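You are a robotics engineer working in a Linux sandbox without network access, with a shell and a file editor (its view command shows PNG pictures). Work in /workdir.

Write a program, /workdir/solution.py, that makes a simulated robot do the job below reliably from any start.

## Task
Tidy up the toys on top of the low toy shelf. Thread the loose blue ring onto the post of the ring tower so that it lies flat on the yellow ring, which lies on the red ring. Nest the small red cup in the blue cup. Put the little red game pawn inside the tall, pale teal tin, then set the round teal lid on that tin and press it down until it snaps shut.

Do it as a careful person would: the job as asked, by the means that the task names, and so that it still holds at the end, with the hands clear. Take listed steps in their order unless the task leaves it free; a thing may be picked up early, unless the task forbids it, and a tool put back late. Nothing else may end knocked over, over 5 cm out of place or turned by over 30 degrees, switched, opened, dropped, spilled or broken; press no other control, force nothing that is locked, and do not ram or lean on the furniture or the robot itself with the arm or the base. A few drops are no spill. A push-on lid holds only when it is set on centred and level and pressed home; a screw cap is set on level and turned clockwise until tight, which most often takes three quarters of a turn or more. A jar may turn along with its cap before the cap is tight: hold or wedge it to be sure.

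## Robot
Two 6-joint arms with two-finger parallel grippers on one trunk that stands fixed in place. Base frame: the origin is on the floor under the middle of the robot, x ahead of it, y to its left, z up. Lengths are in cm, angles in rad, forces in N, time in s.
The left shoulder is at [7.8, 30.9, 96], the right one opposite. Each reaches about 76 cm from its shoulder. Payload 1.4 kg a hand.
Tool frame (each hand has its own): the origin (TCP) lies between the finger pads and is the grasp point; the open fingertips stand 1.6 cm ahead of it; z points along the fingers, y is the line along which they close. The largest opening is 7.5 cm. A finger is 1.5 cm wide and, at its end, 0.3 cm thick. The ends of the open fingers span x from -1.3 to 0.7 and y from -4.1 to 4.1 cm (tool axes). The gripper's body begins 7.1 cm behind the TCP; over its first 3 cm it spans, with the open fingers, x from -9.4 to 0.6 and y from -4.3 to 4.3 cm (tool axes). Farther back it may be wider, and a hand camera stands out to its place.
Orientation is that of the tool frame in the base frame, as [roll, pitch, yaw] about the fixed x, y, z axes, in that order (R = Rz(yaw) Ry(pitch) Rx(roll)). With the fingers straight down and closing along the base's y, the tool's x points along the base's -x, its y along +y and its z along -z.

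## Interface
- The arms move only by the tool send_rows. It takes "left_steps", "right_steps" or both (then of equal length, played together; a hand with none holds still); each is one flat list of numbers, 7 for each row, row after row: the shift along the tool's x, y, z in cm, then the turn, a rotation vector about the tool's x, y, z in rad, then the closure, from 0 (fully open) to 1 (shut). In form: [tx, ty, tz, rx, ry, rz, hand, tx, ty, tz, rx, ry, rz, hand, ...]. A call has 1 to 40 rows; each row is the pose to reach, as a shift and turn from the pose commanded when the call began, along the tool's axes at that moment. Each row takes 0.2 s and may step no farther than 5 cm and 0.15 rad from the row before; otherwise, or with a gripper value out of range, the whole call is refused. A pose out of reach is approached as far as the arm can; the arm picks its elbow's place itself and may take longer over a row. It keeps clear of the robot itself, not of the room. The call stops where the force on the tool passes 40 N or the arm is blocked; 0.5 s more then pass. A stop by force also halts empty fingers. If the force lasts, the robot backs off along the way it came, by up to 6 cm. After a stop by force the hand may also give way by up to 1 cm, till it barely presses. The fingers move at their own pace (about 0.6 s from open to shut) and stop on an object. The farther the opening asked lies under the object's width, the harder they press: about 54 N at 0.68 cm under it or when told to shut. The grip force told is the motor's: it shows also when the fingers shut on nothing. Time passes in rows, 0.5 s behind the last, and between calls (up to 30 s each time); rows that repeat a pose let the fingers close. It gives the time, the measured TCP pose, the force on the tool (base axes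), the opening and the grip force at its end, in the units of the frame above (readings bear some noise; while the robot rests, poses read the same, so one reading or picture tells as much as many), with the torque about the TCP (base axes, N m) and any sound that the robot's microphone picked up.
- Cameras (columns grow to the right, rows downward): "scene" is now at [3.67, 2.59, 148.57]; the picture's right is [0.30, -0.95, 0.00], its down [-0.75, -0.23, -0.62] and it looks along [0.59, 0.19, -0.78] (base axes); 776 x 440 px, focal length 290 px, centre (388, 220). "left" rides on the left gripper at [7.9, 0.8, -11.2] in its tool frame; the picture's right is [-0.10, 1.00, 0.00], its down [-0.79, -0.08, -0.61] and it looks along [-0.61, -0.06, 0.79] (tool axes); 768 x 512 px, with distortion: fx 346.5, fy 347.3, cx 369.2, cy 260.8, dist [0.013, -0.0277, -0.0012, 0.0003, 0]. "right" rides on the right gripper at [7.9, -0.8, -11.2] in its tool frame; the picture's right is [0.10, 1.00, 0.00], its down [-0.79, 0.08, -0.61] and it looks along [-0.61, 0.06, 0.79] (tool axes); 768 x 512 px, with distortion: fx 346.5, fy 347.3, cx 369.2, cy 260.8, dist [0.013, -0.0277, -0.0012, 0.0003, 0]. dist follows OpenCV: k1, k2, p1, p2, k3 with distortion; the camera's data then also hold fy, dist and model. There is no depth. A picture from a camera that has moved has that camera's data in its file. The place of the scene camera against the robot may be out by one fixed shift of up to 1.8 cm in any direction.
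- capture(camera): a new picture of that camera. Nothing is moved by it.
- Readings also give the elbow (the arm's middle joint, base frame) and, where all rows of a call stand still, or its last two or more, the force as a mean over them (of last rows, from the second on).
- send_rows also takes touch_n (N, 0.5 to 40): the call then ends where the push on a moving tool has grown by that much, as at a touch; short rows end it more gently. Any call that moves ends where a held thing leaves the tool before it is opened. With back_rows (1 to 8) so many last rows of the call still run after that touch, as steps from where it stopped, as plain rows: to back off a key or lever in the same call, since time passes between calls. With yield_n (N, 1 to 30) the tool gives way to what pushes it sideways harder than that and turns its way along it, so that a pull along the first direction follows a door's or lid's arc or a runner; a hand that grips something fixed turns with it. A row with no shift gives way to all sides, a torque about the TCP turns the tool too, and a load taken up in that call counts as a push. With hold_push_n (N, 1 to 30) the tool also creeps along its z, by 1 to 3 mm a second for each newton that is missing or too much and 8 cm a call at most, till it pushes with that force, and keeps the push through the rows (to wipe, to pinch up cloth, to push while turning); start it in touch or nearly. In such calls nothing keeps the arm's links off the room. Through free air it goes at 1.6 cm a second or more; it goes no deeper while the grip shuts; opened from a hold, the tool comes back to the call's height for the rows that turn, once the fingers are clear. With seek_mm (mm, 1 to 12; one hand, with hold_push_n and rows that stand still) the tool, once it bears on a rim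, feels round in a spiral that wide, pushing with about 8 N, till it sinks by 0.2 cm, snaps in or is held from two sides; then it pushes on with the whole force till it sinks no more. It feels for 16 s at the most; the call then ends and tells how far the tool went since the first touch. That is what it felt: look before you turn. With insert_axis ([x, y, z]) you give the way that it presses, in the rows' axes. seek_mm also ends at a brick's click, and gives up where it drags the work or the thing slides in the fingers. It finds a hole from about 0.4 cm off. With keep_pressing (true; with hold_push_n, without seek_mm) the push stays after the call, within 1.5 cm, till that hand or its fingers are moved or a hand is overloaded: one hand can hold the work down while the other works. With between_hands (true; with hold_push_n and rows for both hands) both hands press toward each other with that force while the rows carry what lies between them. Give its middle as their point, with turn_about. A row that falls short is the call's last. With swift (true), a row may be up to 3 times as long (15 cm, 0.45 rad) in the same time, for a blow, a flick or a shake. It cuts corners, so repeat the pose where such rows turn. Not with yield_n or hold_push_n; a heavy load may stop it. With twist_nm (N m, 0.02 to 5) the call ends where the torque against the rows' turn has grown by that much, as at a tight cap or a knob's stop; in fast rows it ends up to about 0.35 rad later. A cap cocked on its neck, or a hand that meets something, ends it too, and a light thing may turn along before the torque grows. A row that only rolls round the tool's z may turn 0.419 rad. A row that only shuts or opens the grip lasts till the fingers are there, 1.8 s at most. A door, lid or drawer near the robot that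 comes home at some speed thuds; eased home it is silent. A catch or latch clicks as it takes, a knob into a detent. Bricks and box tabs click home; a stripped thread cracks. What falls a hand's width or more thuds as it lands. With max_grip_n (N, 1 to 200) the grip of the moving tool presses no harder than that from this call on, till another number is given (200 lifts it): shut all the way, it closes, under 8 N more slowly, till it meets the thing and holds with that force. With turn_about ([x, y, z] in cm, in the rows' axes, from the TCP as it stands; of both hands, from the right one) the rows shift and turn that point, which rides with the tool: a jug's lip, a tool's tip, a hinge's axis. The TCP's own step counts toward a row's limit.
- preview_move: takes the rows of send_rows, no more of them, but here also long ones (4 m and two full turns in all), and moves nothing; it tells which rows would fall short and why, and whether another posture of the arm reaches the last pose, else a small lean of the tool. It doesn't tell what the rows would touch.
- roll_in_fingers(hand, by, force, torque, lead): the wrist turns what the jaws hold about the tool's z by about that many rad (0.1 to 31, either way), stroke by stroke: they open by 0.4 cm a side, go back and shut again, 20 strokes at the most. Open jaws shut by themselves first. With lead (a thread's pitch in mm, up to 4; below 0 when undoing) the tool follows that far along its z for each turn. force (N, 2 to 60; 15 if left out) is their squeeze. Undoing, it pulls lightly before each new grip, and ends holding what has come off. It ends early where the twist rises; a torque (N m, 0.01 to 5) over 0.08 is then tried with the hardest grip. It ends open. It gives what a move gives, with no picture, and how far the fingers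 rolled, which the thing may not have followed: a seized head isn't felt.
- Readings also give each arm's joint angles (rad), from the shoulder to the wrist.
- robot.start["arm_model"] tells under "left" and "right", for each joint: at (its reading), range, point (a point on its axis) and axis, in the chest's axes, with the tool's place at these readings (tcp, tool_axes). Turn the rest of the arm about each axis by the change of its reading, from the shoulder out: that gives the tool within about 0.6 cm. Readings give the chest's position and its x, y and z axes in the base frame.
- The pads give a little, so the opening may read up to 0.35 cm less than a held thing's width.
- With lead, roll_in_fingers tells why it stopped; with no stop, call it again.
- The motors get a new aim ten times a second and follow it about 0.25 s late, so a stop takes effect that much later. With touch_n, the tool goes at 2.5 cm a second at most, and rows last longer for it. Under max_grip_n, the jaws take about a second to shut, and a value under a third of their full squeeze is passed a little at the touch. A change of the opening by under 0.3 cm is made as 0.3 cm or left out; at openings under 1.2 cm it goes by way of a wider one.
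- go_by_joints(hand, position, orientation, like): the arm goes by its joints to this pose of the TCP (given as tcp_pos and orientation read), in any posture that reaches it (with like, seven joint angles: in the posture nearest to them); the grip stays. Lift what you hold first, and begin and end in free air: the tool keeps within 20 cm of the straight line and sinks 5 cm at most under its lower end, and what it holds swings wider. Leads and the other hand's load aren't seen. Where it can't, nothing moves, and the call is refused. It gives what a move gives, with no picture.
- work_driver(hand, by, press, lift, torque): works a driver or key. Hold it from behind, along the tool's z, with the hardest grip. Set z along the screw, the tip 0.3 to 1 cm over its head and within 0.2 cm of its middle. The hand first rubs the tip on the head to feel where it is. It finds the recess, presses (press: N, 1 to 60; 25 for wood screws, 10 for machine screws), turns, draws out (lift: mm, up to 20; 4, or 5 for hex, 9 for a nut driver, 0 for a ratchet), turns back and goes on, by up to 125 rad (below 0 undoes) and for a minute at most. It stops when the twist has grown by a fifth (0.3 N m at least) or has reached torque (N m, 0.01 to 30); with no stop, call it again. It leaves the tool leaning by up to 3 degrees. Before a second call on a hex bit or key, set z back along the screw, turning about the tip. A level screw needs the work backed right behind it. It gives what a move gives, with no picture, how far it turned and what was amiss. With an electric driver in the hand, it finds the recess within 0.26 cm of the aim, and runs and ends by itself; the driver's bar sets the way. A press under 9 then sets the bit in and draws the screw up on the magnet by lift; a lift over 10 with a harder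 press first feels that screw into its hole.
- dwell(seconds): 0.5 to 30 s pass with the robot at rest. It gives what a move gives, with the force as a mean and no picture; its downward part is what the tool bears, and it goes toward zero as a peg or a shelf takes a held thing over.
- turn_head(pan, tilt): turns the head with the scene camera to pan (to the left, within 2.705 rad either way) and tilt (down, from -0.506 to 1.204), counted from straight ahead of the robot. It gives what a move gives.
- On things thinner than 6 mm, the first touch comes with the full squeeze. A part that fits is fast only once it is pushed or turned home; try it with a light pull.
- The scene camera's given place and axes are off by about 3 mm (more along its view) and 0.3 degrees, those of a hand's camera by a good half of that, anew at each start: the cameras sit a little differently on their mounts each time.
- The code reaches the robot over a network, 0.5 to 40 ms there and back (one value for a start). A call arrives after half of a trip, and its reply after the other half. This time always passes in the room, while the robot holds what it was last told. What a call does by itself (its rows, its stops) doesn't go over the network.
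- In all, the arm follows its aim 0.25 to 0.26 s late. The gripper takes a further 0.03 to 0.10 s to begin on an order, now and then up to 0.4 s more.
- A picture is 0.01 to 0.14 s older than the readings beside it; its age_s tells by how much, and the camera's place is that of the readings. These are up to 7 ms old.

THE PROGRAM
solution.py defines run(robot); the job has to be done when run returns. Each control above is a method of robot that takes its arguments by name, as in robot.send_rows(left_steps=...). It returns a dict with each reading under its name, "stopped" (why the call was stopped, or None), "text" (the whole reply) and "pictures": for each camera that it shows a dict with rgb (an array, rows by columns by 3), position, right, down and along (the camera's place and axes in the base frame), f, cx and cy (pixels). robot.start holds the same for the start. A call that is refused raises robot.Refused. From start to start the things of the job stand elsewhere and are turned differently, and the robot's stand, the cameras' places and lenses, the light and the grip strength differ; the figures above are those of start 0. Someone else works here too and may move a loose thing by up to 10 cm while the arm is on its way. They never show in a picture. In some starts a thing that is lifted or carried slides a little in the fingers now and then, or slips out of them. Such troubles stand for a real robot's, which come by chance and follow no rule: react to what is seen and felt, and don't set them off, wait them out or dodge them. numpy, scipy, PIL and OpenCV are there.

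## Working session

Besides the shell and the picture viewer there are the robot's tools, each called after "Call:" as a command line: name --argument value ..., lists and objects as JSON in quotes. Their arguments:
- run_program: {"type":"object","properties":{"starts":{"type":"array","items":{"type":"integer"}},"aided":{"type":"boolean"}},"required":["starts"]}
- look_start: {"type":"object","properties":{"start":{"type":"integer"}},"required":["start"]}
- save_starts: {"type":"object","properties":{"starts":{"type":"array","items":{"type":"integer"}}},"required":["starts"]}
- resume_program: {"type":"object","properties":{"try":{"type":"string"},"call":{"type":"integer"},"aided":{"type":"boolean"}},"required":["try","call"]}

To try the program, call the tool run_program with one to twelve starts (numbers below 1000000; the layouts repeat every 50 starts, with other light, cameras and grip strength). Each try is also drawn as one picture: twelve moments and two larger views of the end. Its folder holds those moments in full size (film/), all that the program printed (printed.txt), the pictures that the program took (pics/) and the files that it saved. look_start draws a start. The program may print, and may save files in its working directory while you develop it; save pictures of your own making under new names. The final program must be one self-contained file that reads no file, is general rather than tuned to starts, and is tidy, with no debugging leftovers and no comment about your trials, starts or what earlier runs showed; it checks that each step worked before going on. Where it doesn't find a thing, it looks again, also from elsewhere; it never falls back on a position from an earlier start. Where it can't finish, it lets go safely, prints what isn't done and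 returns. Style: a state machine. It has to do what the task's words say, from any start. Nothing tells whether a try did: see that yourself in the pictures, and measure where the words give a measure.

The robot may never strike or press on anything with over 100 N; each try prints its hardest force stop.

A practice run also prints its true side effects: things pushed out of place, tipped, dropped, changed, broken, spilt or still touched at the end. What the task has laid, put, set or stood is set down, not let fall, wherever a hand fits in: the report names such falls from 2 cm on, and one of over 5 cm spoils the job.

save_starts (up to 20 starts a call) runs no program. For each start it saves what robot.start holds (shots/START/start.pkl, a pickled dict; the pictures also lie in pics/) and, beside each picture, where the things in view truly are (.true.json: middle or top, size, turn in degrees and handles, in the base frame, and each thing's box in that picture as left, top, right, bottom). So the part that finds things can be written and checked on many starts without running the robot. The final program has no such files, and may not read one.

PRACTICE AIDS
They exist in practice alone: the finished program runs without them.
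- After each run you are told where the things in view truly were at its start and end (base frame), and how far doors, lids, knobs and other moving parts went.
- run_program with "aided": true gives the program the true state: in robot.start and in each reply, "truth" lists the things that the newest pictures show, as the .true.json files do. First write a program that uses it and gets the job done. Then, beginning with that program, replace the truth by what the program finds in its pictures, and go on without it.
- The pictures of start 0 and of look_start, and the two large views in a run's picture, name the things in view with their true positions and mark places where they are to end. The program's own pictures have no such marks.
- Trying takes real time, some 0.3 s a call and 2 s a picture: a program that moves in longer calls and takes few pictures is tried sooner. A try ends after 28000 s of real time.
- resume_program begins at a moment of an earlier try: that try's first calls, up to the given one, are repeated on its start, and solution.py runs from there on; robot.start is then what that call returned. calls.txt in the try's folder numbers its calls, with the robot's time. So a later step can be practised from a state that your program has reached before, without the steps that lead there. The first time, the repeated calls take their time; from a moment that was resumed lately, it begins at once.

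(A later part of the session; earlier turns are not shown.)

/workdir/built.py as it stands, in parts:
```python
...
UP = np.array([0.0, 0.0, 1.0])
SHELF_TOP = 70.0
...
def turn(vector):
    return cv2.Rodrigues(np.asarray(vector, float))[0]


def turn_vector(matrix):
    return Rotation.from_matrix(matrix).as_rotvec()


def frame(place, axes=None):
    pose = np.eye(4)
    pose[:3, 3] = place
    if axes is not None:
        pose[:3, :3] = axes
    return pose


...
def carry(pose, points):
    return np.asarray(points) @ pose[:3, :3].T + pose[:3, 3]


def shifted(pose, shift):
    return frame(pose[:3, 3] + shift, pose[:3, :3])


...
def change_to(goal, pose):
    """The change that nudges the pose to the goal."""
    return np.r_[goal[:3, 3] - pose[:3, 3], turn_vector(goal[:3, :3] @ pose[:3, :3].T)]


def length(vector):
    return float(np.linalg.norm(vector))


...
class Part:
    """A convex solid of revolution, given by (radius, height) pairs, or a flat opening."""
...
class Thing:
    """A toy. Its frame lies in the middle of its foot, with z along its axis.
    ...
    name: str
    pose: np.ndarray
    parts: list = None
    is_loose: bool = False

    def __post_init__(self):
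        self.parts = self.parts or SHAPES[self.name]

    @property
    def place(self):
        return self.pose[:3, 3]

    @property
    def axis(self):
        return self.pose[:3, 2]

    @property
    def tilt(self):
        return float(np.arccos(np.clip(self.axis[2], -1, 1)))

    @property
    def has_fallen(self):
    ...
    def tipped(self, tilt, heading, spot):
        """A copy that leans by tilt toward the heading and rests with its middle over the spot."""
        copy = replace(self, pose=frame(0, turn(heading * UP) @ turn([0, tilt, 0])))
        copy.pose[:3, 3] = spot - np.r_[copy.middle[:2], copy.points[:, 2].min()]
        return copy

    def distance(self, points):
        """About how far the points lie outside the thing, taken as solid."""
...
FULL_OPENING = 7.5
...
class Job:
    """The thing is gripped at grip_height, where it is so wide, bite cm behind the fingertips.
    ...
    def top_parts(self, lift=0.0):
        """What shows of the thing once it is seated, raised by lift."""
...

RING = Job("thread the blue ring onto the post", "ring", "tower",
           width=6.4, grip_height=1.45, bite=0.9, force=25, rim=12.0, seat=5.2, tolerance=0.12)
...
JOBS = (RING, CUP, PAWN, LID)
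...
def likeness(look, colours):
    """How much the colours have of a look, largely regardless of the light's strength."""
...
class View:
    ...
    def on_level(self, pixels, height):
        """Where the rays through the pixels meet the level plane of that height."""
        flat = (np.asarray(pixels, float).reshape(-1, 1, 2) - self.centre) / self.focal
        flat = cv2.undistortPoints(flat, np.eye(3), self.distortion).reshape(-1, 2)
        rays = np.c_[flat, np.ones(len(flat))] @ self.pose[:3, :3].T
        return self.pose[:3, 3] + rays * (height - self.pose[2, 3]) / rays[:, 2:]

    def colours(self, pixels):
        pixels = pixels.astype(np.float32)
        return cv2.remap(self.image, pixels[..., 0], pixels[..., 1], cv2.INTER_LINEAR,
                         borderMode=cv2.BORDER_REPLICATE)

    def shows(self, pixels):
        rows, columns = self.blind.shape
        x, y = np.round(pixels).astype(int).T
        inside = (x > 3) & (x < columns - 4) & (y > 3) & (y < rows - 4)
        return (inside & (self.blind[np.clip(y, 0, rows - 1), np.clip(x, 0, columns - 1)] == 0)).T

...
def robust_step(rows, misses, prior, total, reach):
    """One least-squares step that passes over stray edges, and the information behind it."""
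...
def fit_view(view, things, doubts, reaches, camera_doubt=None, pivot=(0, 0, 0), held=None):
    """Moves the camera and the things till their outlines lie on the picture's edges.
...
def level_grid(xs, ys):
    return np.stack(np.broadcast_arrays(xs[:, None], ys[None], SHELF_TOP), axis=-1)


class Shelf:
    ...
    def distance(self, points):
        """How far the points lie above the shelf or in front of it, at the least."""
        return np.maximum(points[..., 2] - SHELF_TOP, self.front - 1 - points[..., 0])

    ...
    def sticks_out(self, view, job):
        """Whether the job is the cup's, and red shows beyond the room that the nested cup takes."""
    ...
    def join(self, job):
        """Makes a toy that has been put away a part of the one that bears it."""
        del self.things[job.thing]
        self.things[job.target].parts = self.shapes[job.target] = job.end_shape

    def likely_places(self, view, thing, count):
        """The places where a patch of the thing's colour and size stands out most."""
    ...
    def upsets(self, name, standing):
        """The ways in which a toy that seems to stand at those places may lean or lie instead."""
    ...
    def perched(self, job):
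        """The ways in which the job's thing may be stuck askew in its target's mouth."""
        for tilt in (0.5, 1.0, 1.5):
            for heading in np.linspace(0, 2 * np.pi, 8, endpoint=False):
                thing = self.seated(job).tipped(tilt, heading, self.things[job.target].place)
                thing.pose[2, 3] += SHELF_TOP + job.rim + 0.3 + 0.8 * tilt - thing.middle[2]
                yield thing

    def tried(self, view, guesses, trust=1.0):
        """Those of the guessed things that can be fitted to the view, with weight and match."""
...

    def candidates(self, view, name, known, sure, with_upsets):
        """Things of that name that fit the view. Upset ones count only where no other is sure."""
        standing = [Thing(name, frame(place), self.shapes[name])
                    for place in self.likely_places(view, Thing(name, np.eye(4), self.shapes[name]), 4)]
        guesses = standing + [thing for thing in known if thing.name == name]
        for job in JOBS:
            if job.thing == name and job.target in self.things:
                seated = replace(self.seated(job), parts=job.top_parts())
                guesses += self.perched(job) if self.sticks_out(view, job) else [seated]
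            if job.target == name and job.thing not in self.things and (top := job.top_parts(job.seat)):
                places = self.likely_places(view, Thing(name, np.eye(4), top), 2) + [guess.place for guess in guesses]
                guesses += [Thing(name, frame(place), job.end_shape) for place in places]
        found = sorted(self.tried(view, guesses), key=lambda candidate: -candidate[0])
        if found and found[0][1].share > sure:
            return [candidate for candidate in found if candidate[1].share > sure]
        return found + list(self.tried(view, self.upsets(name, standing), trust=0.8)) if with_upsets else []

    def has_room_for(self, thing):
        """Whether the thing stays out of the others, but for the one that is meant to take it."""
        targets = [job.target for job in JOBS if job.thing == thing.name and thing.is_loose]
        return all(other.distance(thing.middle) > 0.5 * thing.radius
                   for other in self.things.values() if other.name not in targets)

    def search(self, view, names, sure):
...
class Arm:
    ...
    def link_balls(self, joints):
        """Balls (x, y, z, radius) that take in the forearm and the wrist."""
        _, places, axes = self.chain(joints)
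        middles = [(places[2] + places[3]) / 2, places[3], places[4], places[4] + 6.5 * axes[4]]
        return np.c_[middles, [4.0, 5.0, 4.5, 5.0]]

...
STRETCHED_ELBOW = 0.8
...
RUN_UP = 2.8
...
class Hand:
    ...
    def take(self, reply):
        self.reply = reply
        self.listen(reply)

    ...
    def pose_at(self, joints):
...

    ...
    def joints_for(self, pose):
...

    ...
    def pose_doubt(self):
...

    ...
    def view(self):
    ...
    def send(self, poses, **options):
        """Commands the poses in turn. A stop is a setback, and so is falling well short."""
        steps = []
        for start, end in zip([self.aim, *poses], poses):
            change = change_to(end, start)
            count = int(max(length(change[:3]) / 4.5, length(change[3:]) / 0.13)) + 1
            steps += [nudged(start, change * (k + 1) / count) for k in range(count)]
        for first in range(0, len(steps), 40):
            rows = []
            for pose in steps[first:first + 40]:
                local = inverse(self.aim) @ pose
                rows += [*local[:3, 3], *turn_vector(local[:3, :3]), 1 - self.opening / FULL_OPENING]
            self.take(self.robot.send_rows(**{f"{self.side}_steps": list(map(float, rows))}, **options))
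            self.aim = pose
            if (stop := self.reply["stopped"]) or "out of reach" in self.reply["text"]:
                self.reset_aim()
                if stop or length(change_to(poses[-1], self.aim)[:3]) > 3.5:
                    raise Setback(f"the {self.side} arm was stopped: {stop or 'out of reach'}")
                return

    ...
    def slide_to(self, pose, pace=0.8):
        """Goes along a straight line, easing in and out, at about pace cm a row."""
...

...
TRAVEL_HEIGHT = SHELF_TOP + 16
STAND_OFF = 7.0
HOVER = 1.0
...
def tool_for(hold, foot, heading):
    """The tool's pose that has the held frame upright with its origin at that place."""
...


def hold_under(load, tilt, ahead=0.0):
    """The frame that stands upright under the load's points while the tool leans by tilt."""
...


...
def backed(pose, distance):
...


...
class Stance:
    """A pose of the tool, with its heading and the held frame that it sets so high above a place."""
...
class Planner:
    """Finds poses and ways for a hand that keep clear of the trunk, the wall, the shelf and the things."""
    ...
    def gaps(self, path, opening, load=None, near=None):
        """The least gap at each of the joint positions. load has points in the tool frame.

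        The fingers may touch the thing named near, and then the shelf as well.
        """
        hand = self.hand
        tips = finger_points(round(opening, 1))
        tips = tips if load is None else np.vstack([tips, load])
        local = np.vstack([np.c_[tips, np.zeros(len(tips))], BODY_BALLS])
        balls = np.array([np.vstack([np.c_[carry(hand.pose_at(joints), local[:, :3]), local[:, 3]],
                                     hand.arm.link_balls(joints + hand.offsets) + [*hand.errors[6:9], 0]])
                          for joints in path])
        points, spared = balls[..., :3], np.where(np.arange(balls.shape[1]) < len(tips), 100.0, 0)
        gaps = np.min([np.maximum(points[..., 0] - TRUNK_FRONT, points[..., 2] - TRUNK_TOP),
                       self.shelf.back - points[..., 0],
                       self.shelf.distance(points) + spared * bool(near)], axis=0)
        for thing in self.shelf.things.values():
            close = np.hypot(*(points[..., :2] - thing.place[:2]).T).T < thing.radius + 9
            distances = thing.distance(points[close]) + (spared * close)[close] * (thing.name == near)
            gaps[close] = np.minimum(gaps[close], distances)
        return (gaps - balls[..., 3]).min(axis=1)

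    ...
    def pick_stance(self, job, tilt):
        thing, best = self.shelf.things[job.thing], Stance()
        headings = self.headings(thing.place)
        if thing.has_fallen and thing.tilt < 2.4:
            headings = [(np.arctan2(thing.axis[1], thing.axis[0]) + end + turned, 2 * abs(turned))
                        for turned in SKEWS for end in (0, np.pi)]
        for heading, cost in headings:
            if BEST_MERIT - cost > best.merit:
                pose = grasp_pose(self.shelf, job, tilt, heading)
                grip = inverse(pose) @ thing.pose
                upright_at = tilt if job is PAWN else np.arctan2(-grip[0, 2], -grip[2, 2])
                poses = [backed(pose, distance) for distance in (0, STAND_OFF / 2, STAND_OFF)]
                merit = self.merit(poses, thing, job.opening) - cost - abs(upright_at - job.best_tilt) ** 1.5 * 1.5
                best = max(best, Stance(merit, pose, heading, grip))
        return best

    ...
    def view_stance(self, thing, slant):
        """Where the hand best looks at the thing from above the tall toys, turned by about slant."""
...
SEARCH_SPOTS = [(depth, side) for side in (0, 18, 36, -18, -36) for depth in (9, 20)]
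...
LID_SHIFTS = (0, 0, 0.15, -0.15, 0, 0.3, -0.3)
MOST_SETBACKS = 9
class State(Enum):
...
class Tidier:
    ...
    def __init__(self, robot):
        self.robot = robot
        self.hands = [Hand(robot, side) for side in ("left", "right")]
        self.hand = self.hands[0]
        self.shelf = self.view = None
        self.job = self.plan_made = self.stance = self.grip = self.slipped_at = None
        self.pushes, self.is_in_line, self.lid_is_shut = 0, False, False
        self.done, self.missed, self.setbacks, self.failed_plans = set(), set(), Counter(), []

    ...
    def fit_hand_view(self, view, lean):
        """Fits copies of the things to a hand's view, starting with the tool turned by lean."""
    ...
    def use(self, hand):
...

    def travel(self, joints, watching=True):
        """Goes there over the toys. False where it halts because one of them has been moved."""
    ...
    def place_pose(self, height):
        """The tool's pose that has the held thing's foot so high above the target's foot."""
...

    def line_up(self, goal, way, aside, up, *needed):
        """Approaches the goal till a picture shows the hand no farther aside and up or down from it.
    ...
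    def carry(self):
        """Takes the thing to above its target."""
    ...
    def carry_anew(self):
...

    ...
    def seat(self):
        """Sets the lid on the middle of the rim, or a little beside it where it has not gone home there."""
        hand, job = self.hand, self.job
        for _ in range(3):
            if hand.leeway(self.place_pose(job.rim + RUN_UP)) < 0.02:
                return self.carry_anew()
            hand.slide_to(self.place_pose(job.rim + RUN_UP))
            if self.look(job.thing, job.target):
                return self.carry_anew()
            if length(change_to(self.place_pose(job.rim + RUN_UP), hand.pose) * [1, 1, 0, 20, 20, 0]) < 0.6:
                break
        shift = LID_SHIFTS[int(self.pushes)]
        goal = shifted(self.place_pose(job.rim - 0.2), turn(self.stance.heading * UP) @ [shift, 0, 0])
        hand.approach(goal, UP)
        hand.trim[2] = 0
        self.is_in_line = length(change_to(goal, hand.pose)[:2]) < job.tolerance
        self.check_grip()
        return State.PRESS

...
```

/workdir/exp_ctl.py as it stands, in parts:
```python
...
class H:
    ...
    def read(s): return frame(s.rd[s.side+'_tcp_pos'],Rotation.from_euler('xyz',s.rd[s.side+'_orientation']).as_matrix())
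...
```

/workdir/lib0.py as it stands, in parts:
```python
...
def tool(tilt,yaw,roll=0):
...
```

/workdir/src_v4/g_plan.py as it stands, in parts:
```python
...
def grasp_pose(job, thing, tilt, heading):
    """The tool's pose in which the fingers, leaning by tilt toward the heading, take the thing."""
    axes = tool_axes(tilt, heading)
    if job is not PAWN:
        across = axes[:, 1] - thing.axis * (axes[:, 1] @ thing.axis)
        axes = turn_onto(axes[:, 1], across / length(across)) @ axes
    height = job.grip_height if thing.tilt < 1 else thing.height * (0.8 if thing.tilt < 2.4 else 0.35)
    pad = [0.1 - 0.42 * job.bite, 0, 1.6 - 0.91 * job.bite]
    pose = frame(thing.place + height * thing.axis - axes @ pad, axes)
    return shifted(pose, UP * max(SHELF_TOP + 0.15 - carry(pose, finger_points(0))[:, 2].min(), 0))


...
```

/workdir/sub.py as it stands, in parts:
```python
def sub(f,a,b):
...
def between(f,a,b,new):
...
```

```bash
cd /workdir && for f in src/*.py; do awk -v f=$f 'length>100{print f":"FNR": "$0}' $f; done
```

```text
src/b_tasks.py:42:                 parts.append(Part(part.look, np.c_[np.interp(heights, part.heights, part.radii), heights + lift]))
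src/b_tasks.py:53:           width=5.1, grip_height=3.95, bite=0.9, force=15, rim=4.2, seat=0.9, tolerance=0.2, wall=2.85)
src/b_tasks.py:55:            width=1.4, grip_height=3.45, bite=0.6, force=20, rim=12.8, seat=0.4, tolerance=0.2, wall=4.92)
src/b_tasks.py:57:           width=2.46, grip_height=3.0, bite=1.3, force=45, rim=12.8, seat=12.8, tolerance=0.13, best_tilt=0.55)
src/c_vision.py:4: LEAST_CONTRAST = {"red": 0.2, "blue": 0.25, "yellow": 0.2, "teal": 0.045, "dark": 0.45, "plain": 0.16}
src/c_vision.py:17:         return (green - blue) / (green + blue + 40) - 2 * np.maximum(likeness("red", colours) - 0.17, 0)
src/c_vision.py:92:             covered[near] |= (thing.distance(eye + rays[near, None] * steps[..., None]) < -0.05).any(axis=1)
src/d_shelf.py:43:         count, labels, stats, _ = cv2.connectedComponentsWithStats(cv2.dilate(leaves, np.ones((9, 9))))
src/d_shelf.py:45:             points = view.on_level(np.argwhere((labels == label) & (leaves > 0))[:, ::-1], SHELF_TOP + 22)
src/d_shelf.py:103:         contrast = likeness(part.look, view.colours(inner)) - likeness(part.look, view.colours(outer))
src/d_shelf.py:126:                 leaning = thing.tipped(1.0, heading, other.place + away * (other.radius + thing.radius))
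src/d_shelf.py:145:             match = fit_view(view, [thing, *self.things.values()], doubts, reaches).matches[thing.name]
src/d_shelf.py:147:             if match.share > 0.5 and match.confirmed > 9 and sunk < 0.7 and self.has_room_for(thing):
src/d_shelf.py:153:                     for place in self.likely_places(view, Thing(name, np.eye(4), self.shapes[name]), 4)]
src/d_shelf.py:159:             if job.target == name and job.thing not in self.things and (top := job.top_parts(job.seat)):
src/d_shelf.py:160:                 places = self.likely_places(view, Thing(name, np.eye(4), top), 2) + [guess.place for guess in guesses]
src/d_shelf.py:165:         return found + list(self.tried(view, self.upsets(name, standing), trust=0.8)) if with_upsets else []
src/d_shelf.py:174:         """Finds those things in the view, the surest first. What the view can't show stays as it was."""
src/e_hand_shape.py:47:     SHOULDER_OUT, UPPER, FORE, FORE_BEND, WRIST, HAND, TCP_ASIDE = 2.0, 26.4, 25.22, 0.2402, 7.4, 16.63, 4.4
src/e_hand_shape.py:64:         link, under = leaning(shoulder + elbow + pitch), leaning(shoulder + elbow + pitch + np.pi / 2)
src/e_hand_shape.py:90:         cosine = (far ** 2 + high ** 2 - self.UPPER ** 2 - self.FORE ** 2) / (2 * self.UPPER * self.FORE)
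src/e_hand_shape.py:98:         """How far the joints are from their limits. For the elbow, the reach that is left counts."""
src/f_hand.py:110:                 line = np.vstack([np.linspace(*ends, 8, endpoint=False) for ends in zip(edge, edge[1:])])
src/f_hand.py:118:             step, _ = robust_step(np.reshape(rows, (-1, 3)), np.array(misses), np.eye(3) / 0.15 ** 2,
src/f_hand.py:137:                 rows += [*local[:3, 3], *turn_vector(local[:3, :3]), 1 - self.opening / FULL_OPENING]
src/f_hand.py:138:             self.take(self.robot.send_rows(**{f"{self.side}_steps": list(map(float, rows))}, **options))
src/f_hand.py:147:         """Makes the pose that the arm has its commanded pose, which a call that ends early leaves unknown."""
src/f_hand.py:163:             count = 1 + int(np.abs(goal - last).max() / 0.02) * (min(last[2], goal[2]) < STRETCHED_ELBOW)
src/f_hand.py:201:         self.send([self.arm.pose(start + (aim - start) * share) for share in (0.25, 0.5, 0.75, 1, 1, 1)])
src/g_plan.py:20:     """The tool's pose in which the fingers, leaning by tilt toward the heading, take the job's thing."""
src/g_plan.py:25:     height = job.grip_height if thing.tilt < 1 else thing.height * (0.8 if thing.tilt < 2.4 else 0.35)
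src/g_plan.py:58:     """A pose of the tool, with its heading and the held frame that it sets so high above a place."""
src/g_plan.py:67:     """Finds poses and ways for a hand that keep clear of the trunk, the wall, the shelf and the things."""
src/g_plan.py:82:                                      hand.arm.link_balls(joints + hand.offsets) + [*hand.errors[6:9], 0]])
src/g_plan.py:90:             distances = thing.distance(points[close]) + (spared * close)[close] * (thing.name == near)
src/g_plan.py:125:                 merit = self.merit(poses, thing, job.opening) - cost - abs(upright_at - job.best_tilt) ** 1.5 * 1.5
src/g_plan.py:134:             holds = [hold_under(load, tilt, ahead) for tilt in TILTS for ahead in (-1.6, -0.8, 0, 0.8, 1.6)]
src/g_plan.py:163:         spots = level_grid(np.arange(shelf.front + 8, shelf.back - 7, 3.0), np.arange(-21.0, 22, 3)).reshape(-1, 3)
src/g_plan.py:174:                         merit = self.merit([pose, backed(pose, STAND_OFF)], Thing(job.thing, pose @ grip), job.opening)
src/g_plan.py:179:         """Where the hand best looks at the thing from above the tall toys, turned by about slant."""
src/g_plan.py:184:                 pose = frame(thing.middle + axes[:, 2] * (TRAVEL_HEIGHT + 4 - thing.middle[2]) / axes[2, 2], axes)
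src/g_plan.py:185:                 best = max(best, Stance(self.merit([pose], thing, self.hand.opening) - cost - tilt, pose))
src/g_plan.py:196:         return [[]] * int(rise < 1.5) + [[stop] for stop in raised] + [[raised[1], folded], [folded]]
src/g_plan.py:207:         routes.sort(key=lambda route: np.linalg.norm(np.diff(route, axis=0), axis=1).sum() + 0.1 * len(route))
src/g_plan.py:209:             path = np.vstack([np.linspace(a, b, int(length(b - a) / 0.06) + 2) for a, b in zip(route, route[1:])])
src/g_plan.py:229:     """The hand, tilt and heading with which the thing is best taken, shunning plans that have failed.
src/h_tidier.py:57:                 state = State.RECOVER if self.setbacks[self.job] < 2 * MOST_SETBACKS else State.GIVE_UP
src/h_tidier.py:72:         fit, things, camera = max((self.fit_hand_view(view, [a, b, 0]) for a in leans for b in leans),
src/h_tidier.py:78:             lost = [name for name in doubted if name not in shelf.things and fit.matches[name].share < 0.2]
src/h_tidier.py:80:             fit, things, camera = self.fit_hand_view(view, change_to(view.pose, hand.pose @ hand.mount)[3:])
src/h_tidier.py:94:         return [name for name, thing in before.items() if length(shelf.things[name].middle - thing.middle) > 2
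src/h_tidier.py:104:         return [name for name, match in matches.items() if match.expected > 20 and match.share < least[name]]
src/h_tidier.py:119:         return fit_view(view, things, doubts, reaches, hand.pose_doubt(), tool[:3, 3], held), things, view.pose
src/h_tidier.py:153:         kept = {thing.name for thing in things if fit.matches[thing.name].share > 0.5 and not thing.is_loose
src/h_tidier.py:159:         away = [job.thing for job in JOBS if job in self.done or (job is self.job and self.grip is not None)]
src/h_tidier.py:216:         stance, hand = max(((Planner(self.shelf, hand).view_stance(thing, slant), hand) for hand in hands),
src/h_tidier.py:232:             hand.slide_to(shifted(hand.pose, UP * max(SHELF_TOP + self.job.rim + RUN_UP - lowest, 0)))
src/h_tidier.py:242:         return tool_for(hold, self.shelf.things[self.job.target].place + UP * height, self.stance.heading)
src/h_tidier.py:245:         """Approaches the goal till a picture shows the hand no farther aside and up or down from it.
src/h_tidier.py:254:             if length(miss[:2]) < aside * (1 + 0.35 * attempt) and abs(miss[2]) < up + 0.06 * attempt:
src/h_tidier.py:308:         """Looks for what the job lacks with the hands' cameras: at its target, then all over the shelf.
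src/h_tidier.py:313:         spots = [Thing("pawn", frame([shelf.front + depth, side, SHELF_TOP])) for depth, side in SEARCH_SPOTS]
src/h_tidier.py:378:         if not self.line_up(lambda: self.place_pose(job.rim + HOVER), UP, job.tolerance, 0.7, job.thing, job.target):
src/h_tidier.py:380:         for height in np.linspace(job.rim, self.stance.height, int((job.rim - self.stance.height) / 2.5) + 2)[1:]:
src/h_tidier.py:390:         """Sets the lid on the middle of the rim, or a little beside it where it has not gone home there."""
src/h_tidier.py:398:             if length(change_to(self.place_pose(job.rim + RUN_UP), hand.pose) * [1, 1, 0, 20, 20, 0]) < 0.6:
src/h_tidier.py:401:         goal = shifted(self.place_pose(job.rim - 0.2), turn(self.stance.heading * UP) @ [shift, 0, 0])
src/h_tidier.py:409:         """Pushes harder and harder till the lid has snapped, then eases off. One set askew is spared."""
src/h_tidier.py:437:         self.grip, self.slipped_at, self.shelf.things[job.thing] = None, None, self.shelf.seated(job)
src/h_tidier.py:471:         if self.setbacks[job] % 3 >= 2 or self.setbacks[job] >= MOST_SETBACKS or self.pushes >= len(LID_SHIFTS):
src/h_tidier.py:494:         """Lowers what the hand holds till it rests on something, lets go and draws the hand away."""
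```

```bash
cd /workdir && cat sub.py && cat > fmt1.py <<'E'
from sub import *
f='b_tasks.py'
sub(f,'''                parts.append(Part(part.look, np.c_[np.interp(heights, part.heights, part.radii), heights + lift]))
''','''                radii = np.interp(heights, part.heights, part.radii)
                parts.append(Part(part.look, np.c_[radii, heights + lift]))
''')
between(f,'RING = Job(','JOBS = ','''RING = Job("thread the blue ring onto the post", "ring", "tower", width=6.4, grip_height=1.45,
           bite=0.9, force=25, rim=12.0, seat=5.2, tolerance=0.12)
CUP = Job("nest the red cup in the blue cup", "red cup", "blue cup", width=5.1, grip_height=3.95,
          bite=0.9, force=15, rim=4.2, seat=0.9, tolerance=0.2, wall=2.85)
PAWN = Job("put the pawn in the tin", "pawn", "tin", width=1.4, grip_height=3.45,
           bite=0.6, force=20, rim=12.8, seat=0.4, tolerance=0.2, wall=4.92)
LID = Job("press the lid onto the tin", "lid", "tin", width=2.46, grip_height=3.0,
          bite=1.3, force=45, rim=12.8, seat=12.8, tolerance=0.13, best_tilt=0.55)
''')
f='c_vision.py'
sub(f,'''LEAST_CONTRAST = {"red": 0.2, "blue": 0.25, "yellow": 0.2, "teal": 0.045, "dark": 0.45, "plain": 0.16}''',
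'''LEAST_CONTRAST = dict(red=0.2, blue=0.25, yellow=0.2, teal=0.045, dark=0.45, plain=0.16)''')
sub(f,'''        return (green - blue) / (green + blue + 40) - 2 * np.maximum(likeness("red", colours) - 0.17, 0)
''','''        too_red = np.maximum(likeness("red", colours) - 0.17, 0)
        return (green - blue) / (green + blue + 40) - 2 * too_red
''')
sub(f,'''            covered[near] |= (thing.distance(eye + rays[near, None] * steps[..., None]) < -0.05).any(axis=1)
''','''            distances = thing.distance(eye + rays[near, None] * steps[..., None])
            covered[near] |= (distances < -0.05).any(axis=1)
''')
f='d_shelf.py'
sub(f,'''        count, labels, stats, _ = cv2.connectedComponentsWithStats(cv2.dilate(leaves, np.ones((9, 9))))
''','''        clumps = cv2.dilate(leaves, np.ones((9, 9)))
        count, labels, stats, _ = cv2.connectedComponentsWithStats(clumps)
''')
sub(f,'''            points = view.on_level(np.argwhere((labels == label) & (leaves > 0))[:, ::-1], SHELF_TOP + 22)
''','''            pixels = np.argwhere((labels == label) & (leaves > 0))[:, ::-1]
            points = view.on_level(pixels, SHELF_TOP + 22)
''')
sub(f,'''        contrast = likeness(part.look, view.colours(inner)) - likeness(part.look, view.colours(outer))
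        merit = (contrast * view.shows(inner)).mean(axis=1)
''','''        inside, outside = (likeness(part.look, view.colours(pixels)) for pixels in (inner, outer))
        merit = ((inside - outside) * view.shows(inner)).mean(axis=1)
''')
sub(f,'''                leaning = thing.tipped(1.0, heading, other.place + away * (other.radius + thing.radius))
''','''                spot = other.place + away * (other.radius + thing.radius)
                leaning = thing.tipped(1.0, heading, spot)
''')
sub(f,'''            match = fit_view(view, [thing, *self.things.values()], doubts, reaches).matches[thing.name]
            sunk = guess.points[:, 2].min() - thing.points[:, 2].min()
            if match.share > 0.5 and match.confirmed > 9 and sunk < 0.7 and self.has_room_for(thing):
''','''            fit = fit_view(view, [thing, *self.things.values()], doubts, reaches)
            match = fit.matches[thing.name]
            is_sunk = guess.points[:, 2].min() - thing.points[:, 2].min() > 0.7
            if match.share > 0.5 and match.confirmed > 9 and not is_sunk and self.fits_in(thing):
''')
between(f,'    def candidates(self','    def has_room_for','''    def candidates(self, view, name, known, sure, with_upsets):
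        """Things of that name that fit the view. Upset ones count only where no other is sure."""
        shape = self.shapes[name]
        places = self.likely_places(view, Thing(name, np.eye(4), shape), 4)
        standing = [Thing(name, frame(place), shape) for place in places]
        guesses = standing + [thing for thing in known if thing.name == name]
        for job in JOBS:
            if job.thing == name and job.target in self.things:
                seated = replace(self.seated(job), parts=job.top_parts())
                guesses += self.perched(job) if self.sticks_out(view, job) else [seated]
            top = job.top_parts(job.seat)
            if job.target == name and job.thing not in self.things and top:
                places = self.likely_places(view, Thing(name, np.eye(4), top), 2)
                places += [guess.place for guess in guesses]
                guesses += [Thing(name, frame(place), job.end_shape) for place in places]
        found = sorted(self.tried(view, guesses), key=lambda candidate: -candidate[0])
        if found and found[0][1].share > sure:
            return [candidate for candidate in found if candidate[1].share > sure]
        if not with_upsets:
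            return []
        return found + list(self.tried(view, self.upsets(name, standing), trust=0.8))

''')
s=open('src/'+f).read().replace('has_room_for','fits_in'); open('src/'+f,'w').write(s)
sub(f,'''        """Finds those things in the view, the surest first. What the view can't show stays as it was."""''',
'''        """Finds those things in the view, the surest first. What it can't show stays as it was."""''')
f='e_hand_shape.py'
sub(f,'''    SHOULDER_OUT, UPPER, FORE, FORE_BEND, WRIST, HAND, TCP_ASIDE = 2.0, 26.4, 25.22, 0.2402, 7.4, 16.63, 4.4
''','''    SHOULDER_OUT, UPPER, FORE, FORE_BEND = 2.0, 26.4, 25.22, 0.2402
    WRIST, HAND, TCP_ASIDE = 7.4, 16.63, 4.4
''')
sub(f,'''        link, under = leaning(shoulder + elbow + pitch), leaning(shoulder + elbow + pitch + np.pi / 2)
''','''        lean = shoulder + elbow + pitch
        link, under = leaning(lean), leaning(lean + np.pi / 2)
''')
sub(f,'''        cosine = (far ** 2 + high ** 2 - self.UPPER ** 2 - self.FORE ** 2) / (2 * self.UPPER * self.FORE)
''','''        excess = far ** 2 + high ** 2 - self.UPPER ** 2 - self.FORE ** 2
        cosine = excess / (2 * self.UPPER * self.FORE)
''')
sub(f,'''"""How far the joints are from their limits. For the elbow, the reach that is left counts."""''','''"""How far the joints are from their limits, and the arm from being stretched out."""''')
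f='f_hand.py'
sub(f,'''                line = np.vstack([np.linspace(*ends, 8, endpoint=False) for ends in zip(edge, edge[1:])])
''','''                line = np.vstack([np.linspace(start, end, 8, endpoint=False)
                                  for start, end in zip(edge, edge[1:])])
''')
sub(f,'''            step, _ = robust_step(np.reshape(rows, (-1, 3)), np.array(misses), np.eye(3) / 0.15 ** 2,
                                  total, reach)
''','''            step, _ = robust_step(np.reshape(rows, (-1, 3)), np.array(misses),
                                  np.eye(3) / 0.15 ** 2, total, reach)
''')
sub(f,'''        for first in range(0, len(steps), 40):
            rows = []
''','''        closure = 1 - self.opening / FULL_OPENING
        for first in range(0, len(steps), 40):
            rows = []
''')
sub(f,'''                rows += [*local[:3, 3], *turn_vector(local[:3, :3]), 1 - self.opening / FULL_OPENING]
            self.take(self.robot.send_rows(**{f"{self.side}_steps": list(map(float, rows))}, **options))
''','''                rows += map(float, [*local[:3, 3], *turn_vector(local[:3, :3]), closure])
            self.take(self.robot.send_rows(**{f"{self.side}_steps": rows}, **options))
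''')
sub(f,'''"""Makes the pose that the arm has its commanded pose, which a call that ends early leaves unknown."""''','''"""Commands the pose that the arm has, for a call that ends early leaves its aim unknown."""''')
sub(f,'''            count = 1 + int(np.abs(goal - last).max() / 0.02) * (min(last[2], goal[2]) < STRETCHED_ELBOW)
''','''            is_stretched = min(last[2], goal[2]) < STRETCHED_ELBOW
            count = 1 + int(np.abs(goal - last).max() / 0.02) if is_stretched else 1
''')
sub(f,'''        self.send([self.arm.pose(start + (aim - start) * share) for share in (0.25, 0.5, 0.75, 1, 1, 1)])
''','''        shares = (0.25, 0.5, 0.75, 1, 1, 1)
        self.send([self.arm.pose(start + (aim - start) * share) for share in shares])
''')
f='g_plan.py'
sub(f,'''"""The tool's pose in which the fingers, leaning by tilt toward the heading, take the job's thing."""''','''"""The tool's pose in which the fingers, leaning by tilt toward the heading, take the thing."""''')
sub(f,'''    height = job.grip_height if thing.tilt < 1 else thing.height * (0.8 if thing.tilt < 2.4 else 0.35)
''','''    height = job.grip_height
    if thing.tilt >= 1:
        height = thing.height * (0.35 if thing.is_upside_down else 0.8)
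''')
sub(f,'''if thing.has_fallen and thing.tilt < 2.4:''','''if thing.has_fallen and not thing.is_upside_down:''')
sub('b_shapes.py','''    @property
    def middle(self):''','''    @property
    def is_upside_down(self):
        return self.tilt > 2.4

    @property
    def middle(self):''')
sub(f,'''"""A pose of the tool, with its heading and the held frame that it sets so high above a place."""''','''"""A pose of the tool with its heading, and the held frame that it sets at that height."""''')
sub(f,'''"""Finds poses and ways for a hand that keep clear of the trunk, the wall, the shelf and the things."""''','''"""Finds poses and ways that keep a hand clear of trunk, wall, shelf and things."""''')
sub(f,'''        balls = np.array([np.vstack([np.c_[carry(hand.pose_at(joints), local[:, :3]), local[:, 3]],
                                     hand.arm.link_balls(joints + hand.offsets) + [*hand.errors[6:9], 0]])
                          for joints in path])
''','''        shift = np.r_[hand.errors[6:9], 0]
        balls = np.array([np.vstack([np.c_[carry(hand.pose_at(joints), local[:, :3]), local[:, 3]],
                                     hand.arm.link_balls(joints + hand.offsets) + shift])
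                          for joints in path])
''')
sub(f,'''            distances = thing.distance(points[close]) + (spared * close)[close] * (thing.name == near)
            gaps[close] = np.minimum(gaps[close], distances)
''','''            allowance = (spared * close)[close] * (thing.name == near)
            gaps[close] = np.minimum(gaps[close], thing.distance(points[close]) + allowance)
''')
sub(f,'''                merit = self.merit(poses, thing, job.opening) - cost - abs(upright_at - job.best_tilt) ** 1.5 * 1.5
''','''                awkwardness = 1.5 * abs(upright_at - job.best_tilt) ** 1.5
                merit = self.merit(poses, thing, job.opening) - cost - awkwardness
''')
sub(f,'''            holds = [hold_under(load, tilt, ahead) for tilt in TILTS for ahead in (-1.6, -0.8, 0, 0.8, 1.6)]
''','''            holds = [hold_under(load, tilt, ahead)
                     for tilt in TILTS for ahead in (-1.6, -0.8, 0, 0.8, 1.6)]
''')
sub(f,'''        spots = level_grid(np.arange(shelf.front + 8, shelf.back - 7, 3.0), np.arange(-21.0, 22, 3)).reshape(-1, 3)
''','''        grid = level_grid(np.arange(shelf.front + 8, shelf.back - 7, 3.0), np.arange(-21.0, 22, 3))
        spots = grid.reshape(-1, 3)
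''')
sub(f,'''                        merit = self.merit([pose, backed(pose, STAND_OFF)], Thing(job.thing, pose @ grip), job.opening)
''','''                        merit = self.merit([pose, backed(pose, STAND_OFF)],
                                           Thing(job.thing, pose @ grip), job.opening)
''')
sub(f,'''"""Where the hand best looks at the thing from above the tall toys, turned by about slant."""''','''"""Where the hand best looks at the thing from above the tall toys, turned by slant."""''')
sub(f,'''                pose = frame(thing.middle + axes[:, 2] * (TRAVEL_HEIGHT + 4 - thing.middle[2]) / axes[2, 2], axes)
                best = max(best, Stance(self.merit([pose], thing, self.hand.opening) - cost - tilt, pose))
''','''                distance = (TRAVEL_HEIGHT + 4 - thing.middle[2]) / -axes[2, 2]
                pose = frame(thing.middle - distance * axes[:, 2], axes)
                merit = self.merit([pose], thing, self.hand.opening)
                best = max(best, Stance(merit - cost - tilt, pose))
''')
sub(f,'''        return [[]] * int(rise < 1.5) + [[stop] for stop in raised] + [[raised[1], folded], [folded]]
''','''        retreats = [[stop] for stop in raised] + [[raised[1], folded], [folded]]
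        return [[], *retreats] if rise < 1.5 else retreats
''')
sub(f,'''        routes.sort(key=lambda route: np.linalg.norm(np.diff(route, axis=0), axis=1).sum() + 0.1 * len(route))
        for route in routes:
            path = np.vstack([np.linspace(a, b, int(length(b - a) / 0.06) + 2) for a, b in zip(route, route[1:])])
''','''        routes.sort(key=lambda route: sum(length(leg) + 0.1 for leg in np.diff(route, axis=0)))
        for route in routes:
            path = np.vstack([np.linspace(a, b, int(length(b - a) / 0.06) + 2)
                              for a, b in zip(route, route[1:])])
''')
sub(f,'''"""The hand, tilt and heading with which the thing is best taken, shunning plans that have failed.''','''"""The hand, tilt and heading with which the thing is best taken, shunning failed plans.''')
f='h_tidier.py'
sub(f,'''                state = State.RECOVER if self.setbacks[self.job] < 2 * MOST_SETBACKS else State.GIVE_UP
''','''                is_hopeless = self.setbacks[self.job] >= 2 * MOST_SETBACKS
                state = State.GIVE_UP if is_hopeless else State.RECOVER
''')
sub(f,'''        fit, things, camera = max((self.fit_hand_view(view, [a, b, 0]) for a in leans for b in leans),
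                                  key=lambda outcome: outcome[0].confirmed)
''','''        outcomes = [self.fit_hand_view(view, [a, b, 0]) for a in leans for b in leans]
        fit, things, camera = max(outcomes, key=lambda outcome: outcome[0].confirmed)
''')
sub(f,'''            lost = [name for name in doubted if name not in shelf.things and fit.matches[name].share < 0.2]
            shelf.things = before | shelf.things
            fit, things, camera = self.fit_hand_view(view, change_to(view.pose, hand.pose @ hand.mount)[3:])
''','''            lost = [name for name in doubted
                    if name not in shelf.things and fit.matches[name].share < 0.2]
            shelf.things = before | shelf.things
            lean = change_to(view.pose, hand.pose @ hand.mount)[3:]
            fit, things, camera = self.fit_hand_view(view, lean)
''')
sub(f,'''        return [name for name, thing in before.items() if length(shelf.things[name].middle - thing.middle) > 2
''','''        return [name for name, thing in before.items()
                if length(shelf.things[name].middle - thing.middle) > 2
''')
sub(f,'''        return [name for name, match in matches.items() if match.expected > 20 and match.share < least[name]]
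''','''        return [name for name, match in matches.items()
                if match.expected > 20 and match.share < least[name]]
''')
sub(f,'''        return fit_view(view, things, doubts, reaches, hand.pose_doubt(), tool[:3, 3], held), things, view.pose
''','''        fit = fit_view(view, things, doubts, reaches, hand.pose_doubt(), tool[:3, 3], held)
        return fit, things, view.pose
''')
sub(f,'''        kept = {thing.name for thing in things if fit.matches[thing.name].share > 0.5 and not thing.is_loose
''','''        kept = {thing.name for thing in things
                if fit.matches[thing.name].share > 0.5 and not thing.is_loose
''')
sub(f,'''        away = [job.thing for job in JOBS if job in self.done or (job is self.job and self.grip is not None)]
''','''        away = [job.thing for job in self.done] + ([] if self.grip is None else [self.job.thing])
''')
sub(f,'''        stance, hand = max(((Planner(self.shelf, hand).view_stance(thing, slant), hand) for hand in hands),
                           key=lambda pair: pair[0].merit + (pair[1] is self.hand))
        if stance.pose is not None:
            self.use(hand)
            self.travel(hand.joints_for(stance.pose), watching=False)
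''','''        stances = {hand: Planner(self.shelf, hand).view_stance(thing, slant) for hand in hands}
        hand = max(hands, key=lambda hand: stances[hand].merit + (hand is self.hand))
        if stances[hand].pose is not None:
            self.use(hand)
            self.travel(hand.joints_for(stances[hand].pose), watching=False)
''')
sub(f,'''            hand.slide_to(shifted(hand.pose, UP * max(SHELF_TOP + self.job.rim + RUN_UP - lowest, 0)))
''','''            way_up = max(SHELF_TOP + self.job.rim + RUN_UP - lowest, 0)
            hand.slide_to(shifted(hand.pose, way_up * UP))
''')
sub(f,'''        return tool_for(hold, self.shelf.things[self.job.target].place + UP * height, self.stance.heading)
''','''        foot = self.shelf.things[self.job.target].place + UP * height
        return tool_for(hold, foot, self.stance.heading)
''')
sub(f,'''"""Approaches the goal till a picture shows the hand no farther aside and up or down from it.''','''"""Approaches the goal till a picture shows the hand within aside and up of it.''')
sub(f,'''            if length(miss[:2]) < aside * (1 + 0.35 * attempt) and abs(miss[2]) < up + 0.06 * attempt:
''','''            is_over = length(miss[:2]) < aside * (1 + 0.35 * attempt)
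            if is_over and abs(miss[2]) < up + 0.06 * attempt:
''')
sub(f,'''"""Looks for what the job lacks with the hands' cameras: at its target, then all over the shelf.''','''"""Looks for what the job lacks with the hands' cameras: at its target, then everywhere.''')
sub(f,'''        spots = [Thing("pawn", frame([shelf.front + depth, side, SHELF_TOP])) for depth, side in SEARCH_SPOTS]
''','''        spots = [Thing("pawn", frame([shelf.front + depth, side, SHELF_TOP]))
                 for depth, side in SEARCH_SPOTS]
''')
sub(f,'''        if not self.line_up(lambda: self.place_pose(job.rim + HOVER), UP, job.tolerance, 0.7, job.thing, job.target):
            return self.carry_anew()
        for height in np.linspace(job.rim, self.stance.height, int((job.rim - self.stance.height) / 2.5) + 2)[1:]:
''','''        if not self.line_up(lambda: self.place_pose(job.rim + HOVER), UP, job.tolerance, 0.7,
                            job.thing, job.target):
            return self.carry_anew()
        stages = int((job.rim - self.stance.height) / 2.5) + 1
        for height in np.linspace(job.rim, self.stance.height, stages + 1)[1:]:
''')
sub(f,'''"""Sets the lid on the middle of the rim, or a little beside it where it has not gone home there."""''','''"""Sets the lid on the middle of the rim, or a little beside it if that has not worked."""''')
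sub(f,'''            if length(change_to(self.place_pose(job.rim + RUN_UP), hand.pose) * [1, 1, 0, 20, 20, 0]) < 0.6:
''','''            miss = change_to(self.place_pose(job.rim + RUN_UP), hand.pose)
            if length(miss * [1, 1, 0, 20, 20, 0]) < 0.6:
''')
sub(f,'''        shift = LID_SHIFTS[int(self.pushes)]
        goal = shifted(self.place_pose(job.rim - 0.2), turn(self.stance.heading * UP) @ [shift, 0, 0])
''','''        shift = turn(self.stance.heading * UP) @ [LID_SHIFTS[int(self.pushes)], 0, 0]
        goal = shifted(self.place_pose(job.rim - 0.2), shift)
''')
sub(f,'''"""Pushes harder and harder till the lid has snapped, then eases off. One set askew is spared."""''','''"""Pushes harder and harder till the lid snaps, then eases off. One set askew is spared."""''')
sub(f,'''        self.grip, self.slipped_at, self.shelf.things[job.thing] = None, None, self.shelf.seated(job)
''','''        self.grip = self.slipped_at = None
        self.shelf.things[job.thing] = self.shelf.seated(job)
''')
sub(f,'''        if self.setbacks[job] % 3 >= 2 or self.setbacks[job] >= MOST_SETBACKS or self.pushes >= len(LID_SHIFTS):
''','''        setbacks = self.setbacks[job]
        if setbacks % 3 >= 2 or setbacks >= MOST_SETBACKS or self.pushes >= len(LID_SHIFTS):
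''')
sub(f,'''"""Lowers what the hand holds till it rests on something, lets go and draws the hand away."""''','''"""Lowers what the hand holds till it rests on something, lets go and draws back."""''')
E
python fmt1.py; cat > mk.sh <<'E'
#!/bin/bash
cd /workdir; python - <<'P'
import glob
open('built.py','w').write('\n\n\n'.join(open(f).read().strip('\n') for f in sorted(glob.glob('src/*.py')))+'\n')
P
cat built.py "$@" > solution.py; python -m py_compile solution.py && wc -l solution.py
E
./mk.sh; awk 'length>100{print FNR": "$0}' solution.py; grep -n has_room_for *.py | grep -v "^fmt1" | head
```

```text
def sub(f,a,b):
    f='/workdir/src/'+f; s=open(f).read(); assert s.count(a)==1,(f,a,s.count(a)); open(f,'w').write(s.replace(a,b))
def between(f,a,b,new):
    f='/workdir/src/'+f; s=open(f).read(); assert s.count(a)==1,(f,a,s.count(a)); i=s.index(a); j=s.index(b,i); open(f,'w').write(s[:i]+new+s[j:])
1819 solution.py
```

```bash
cd /workdir && ./mk.sh hooks.py
```

```text
1908 solution.py
```

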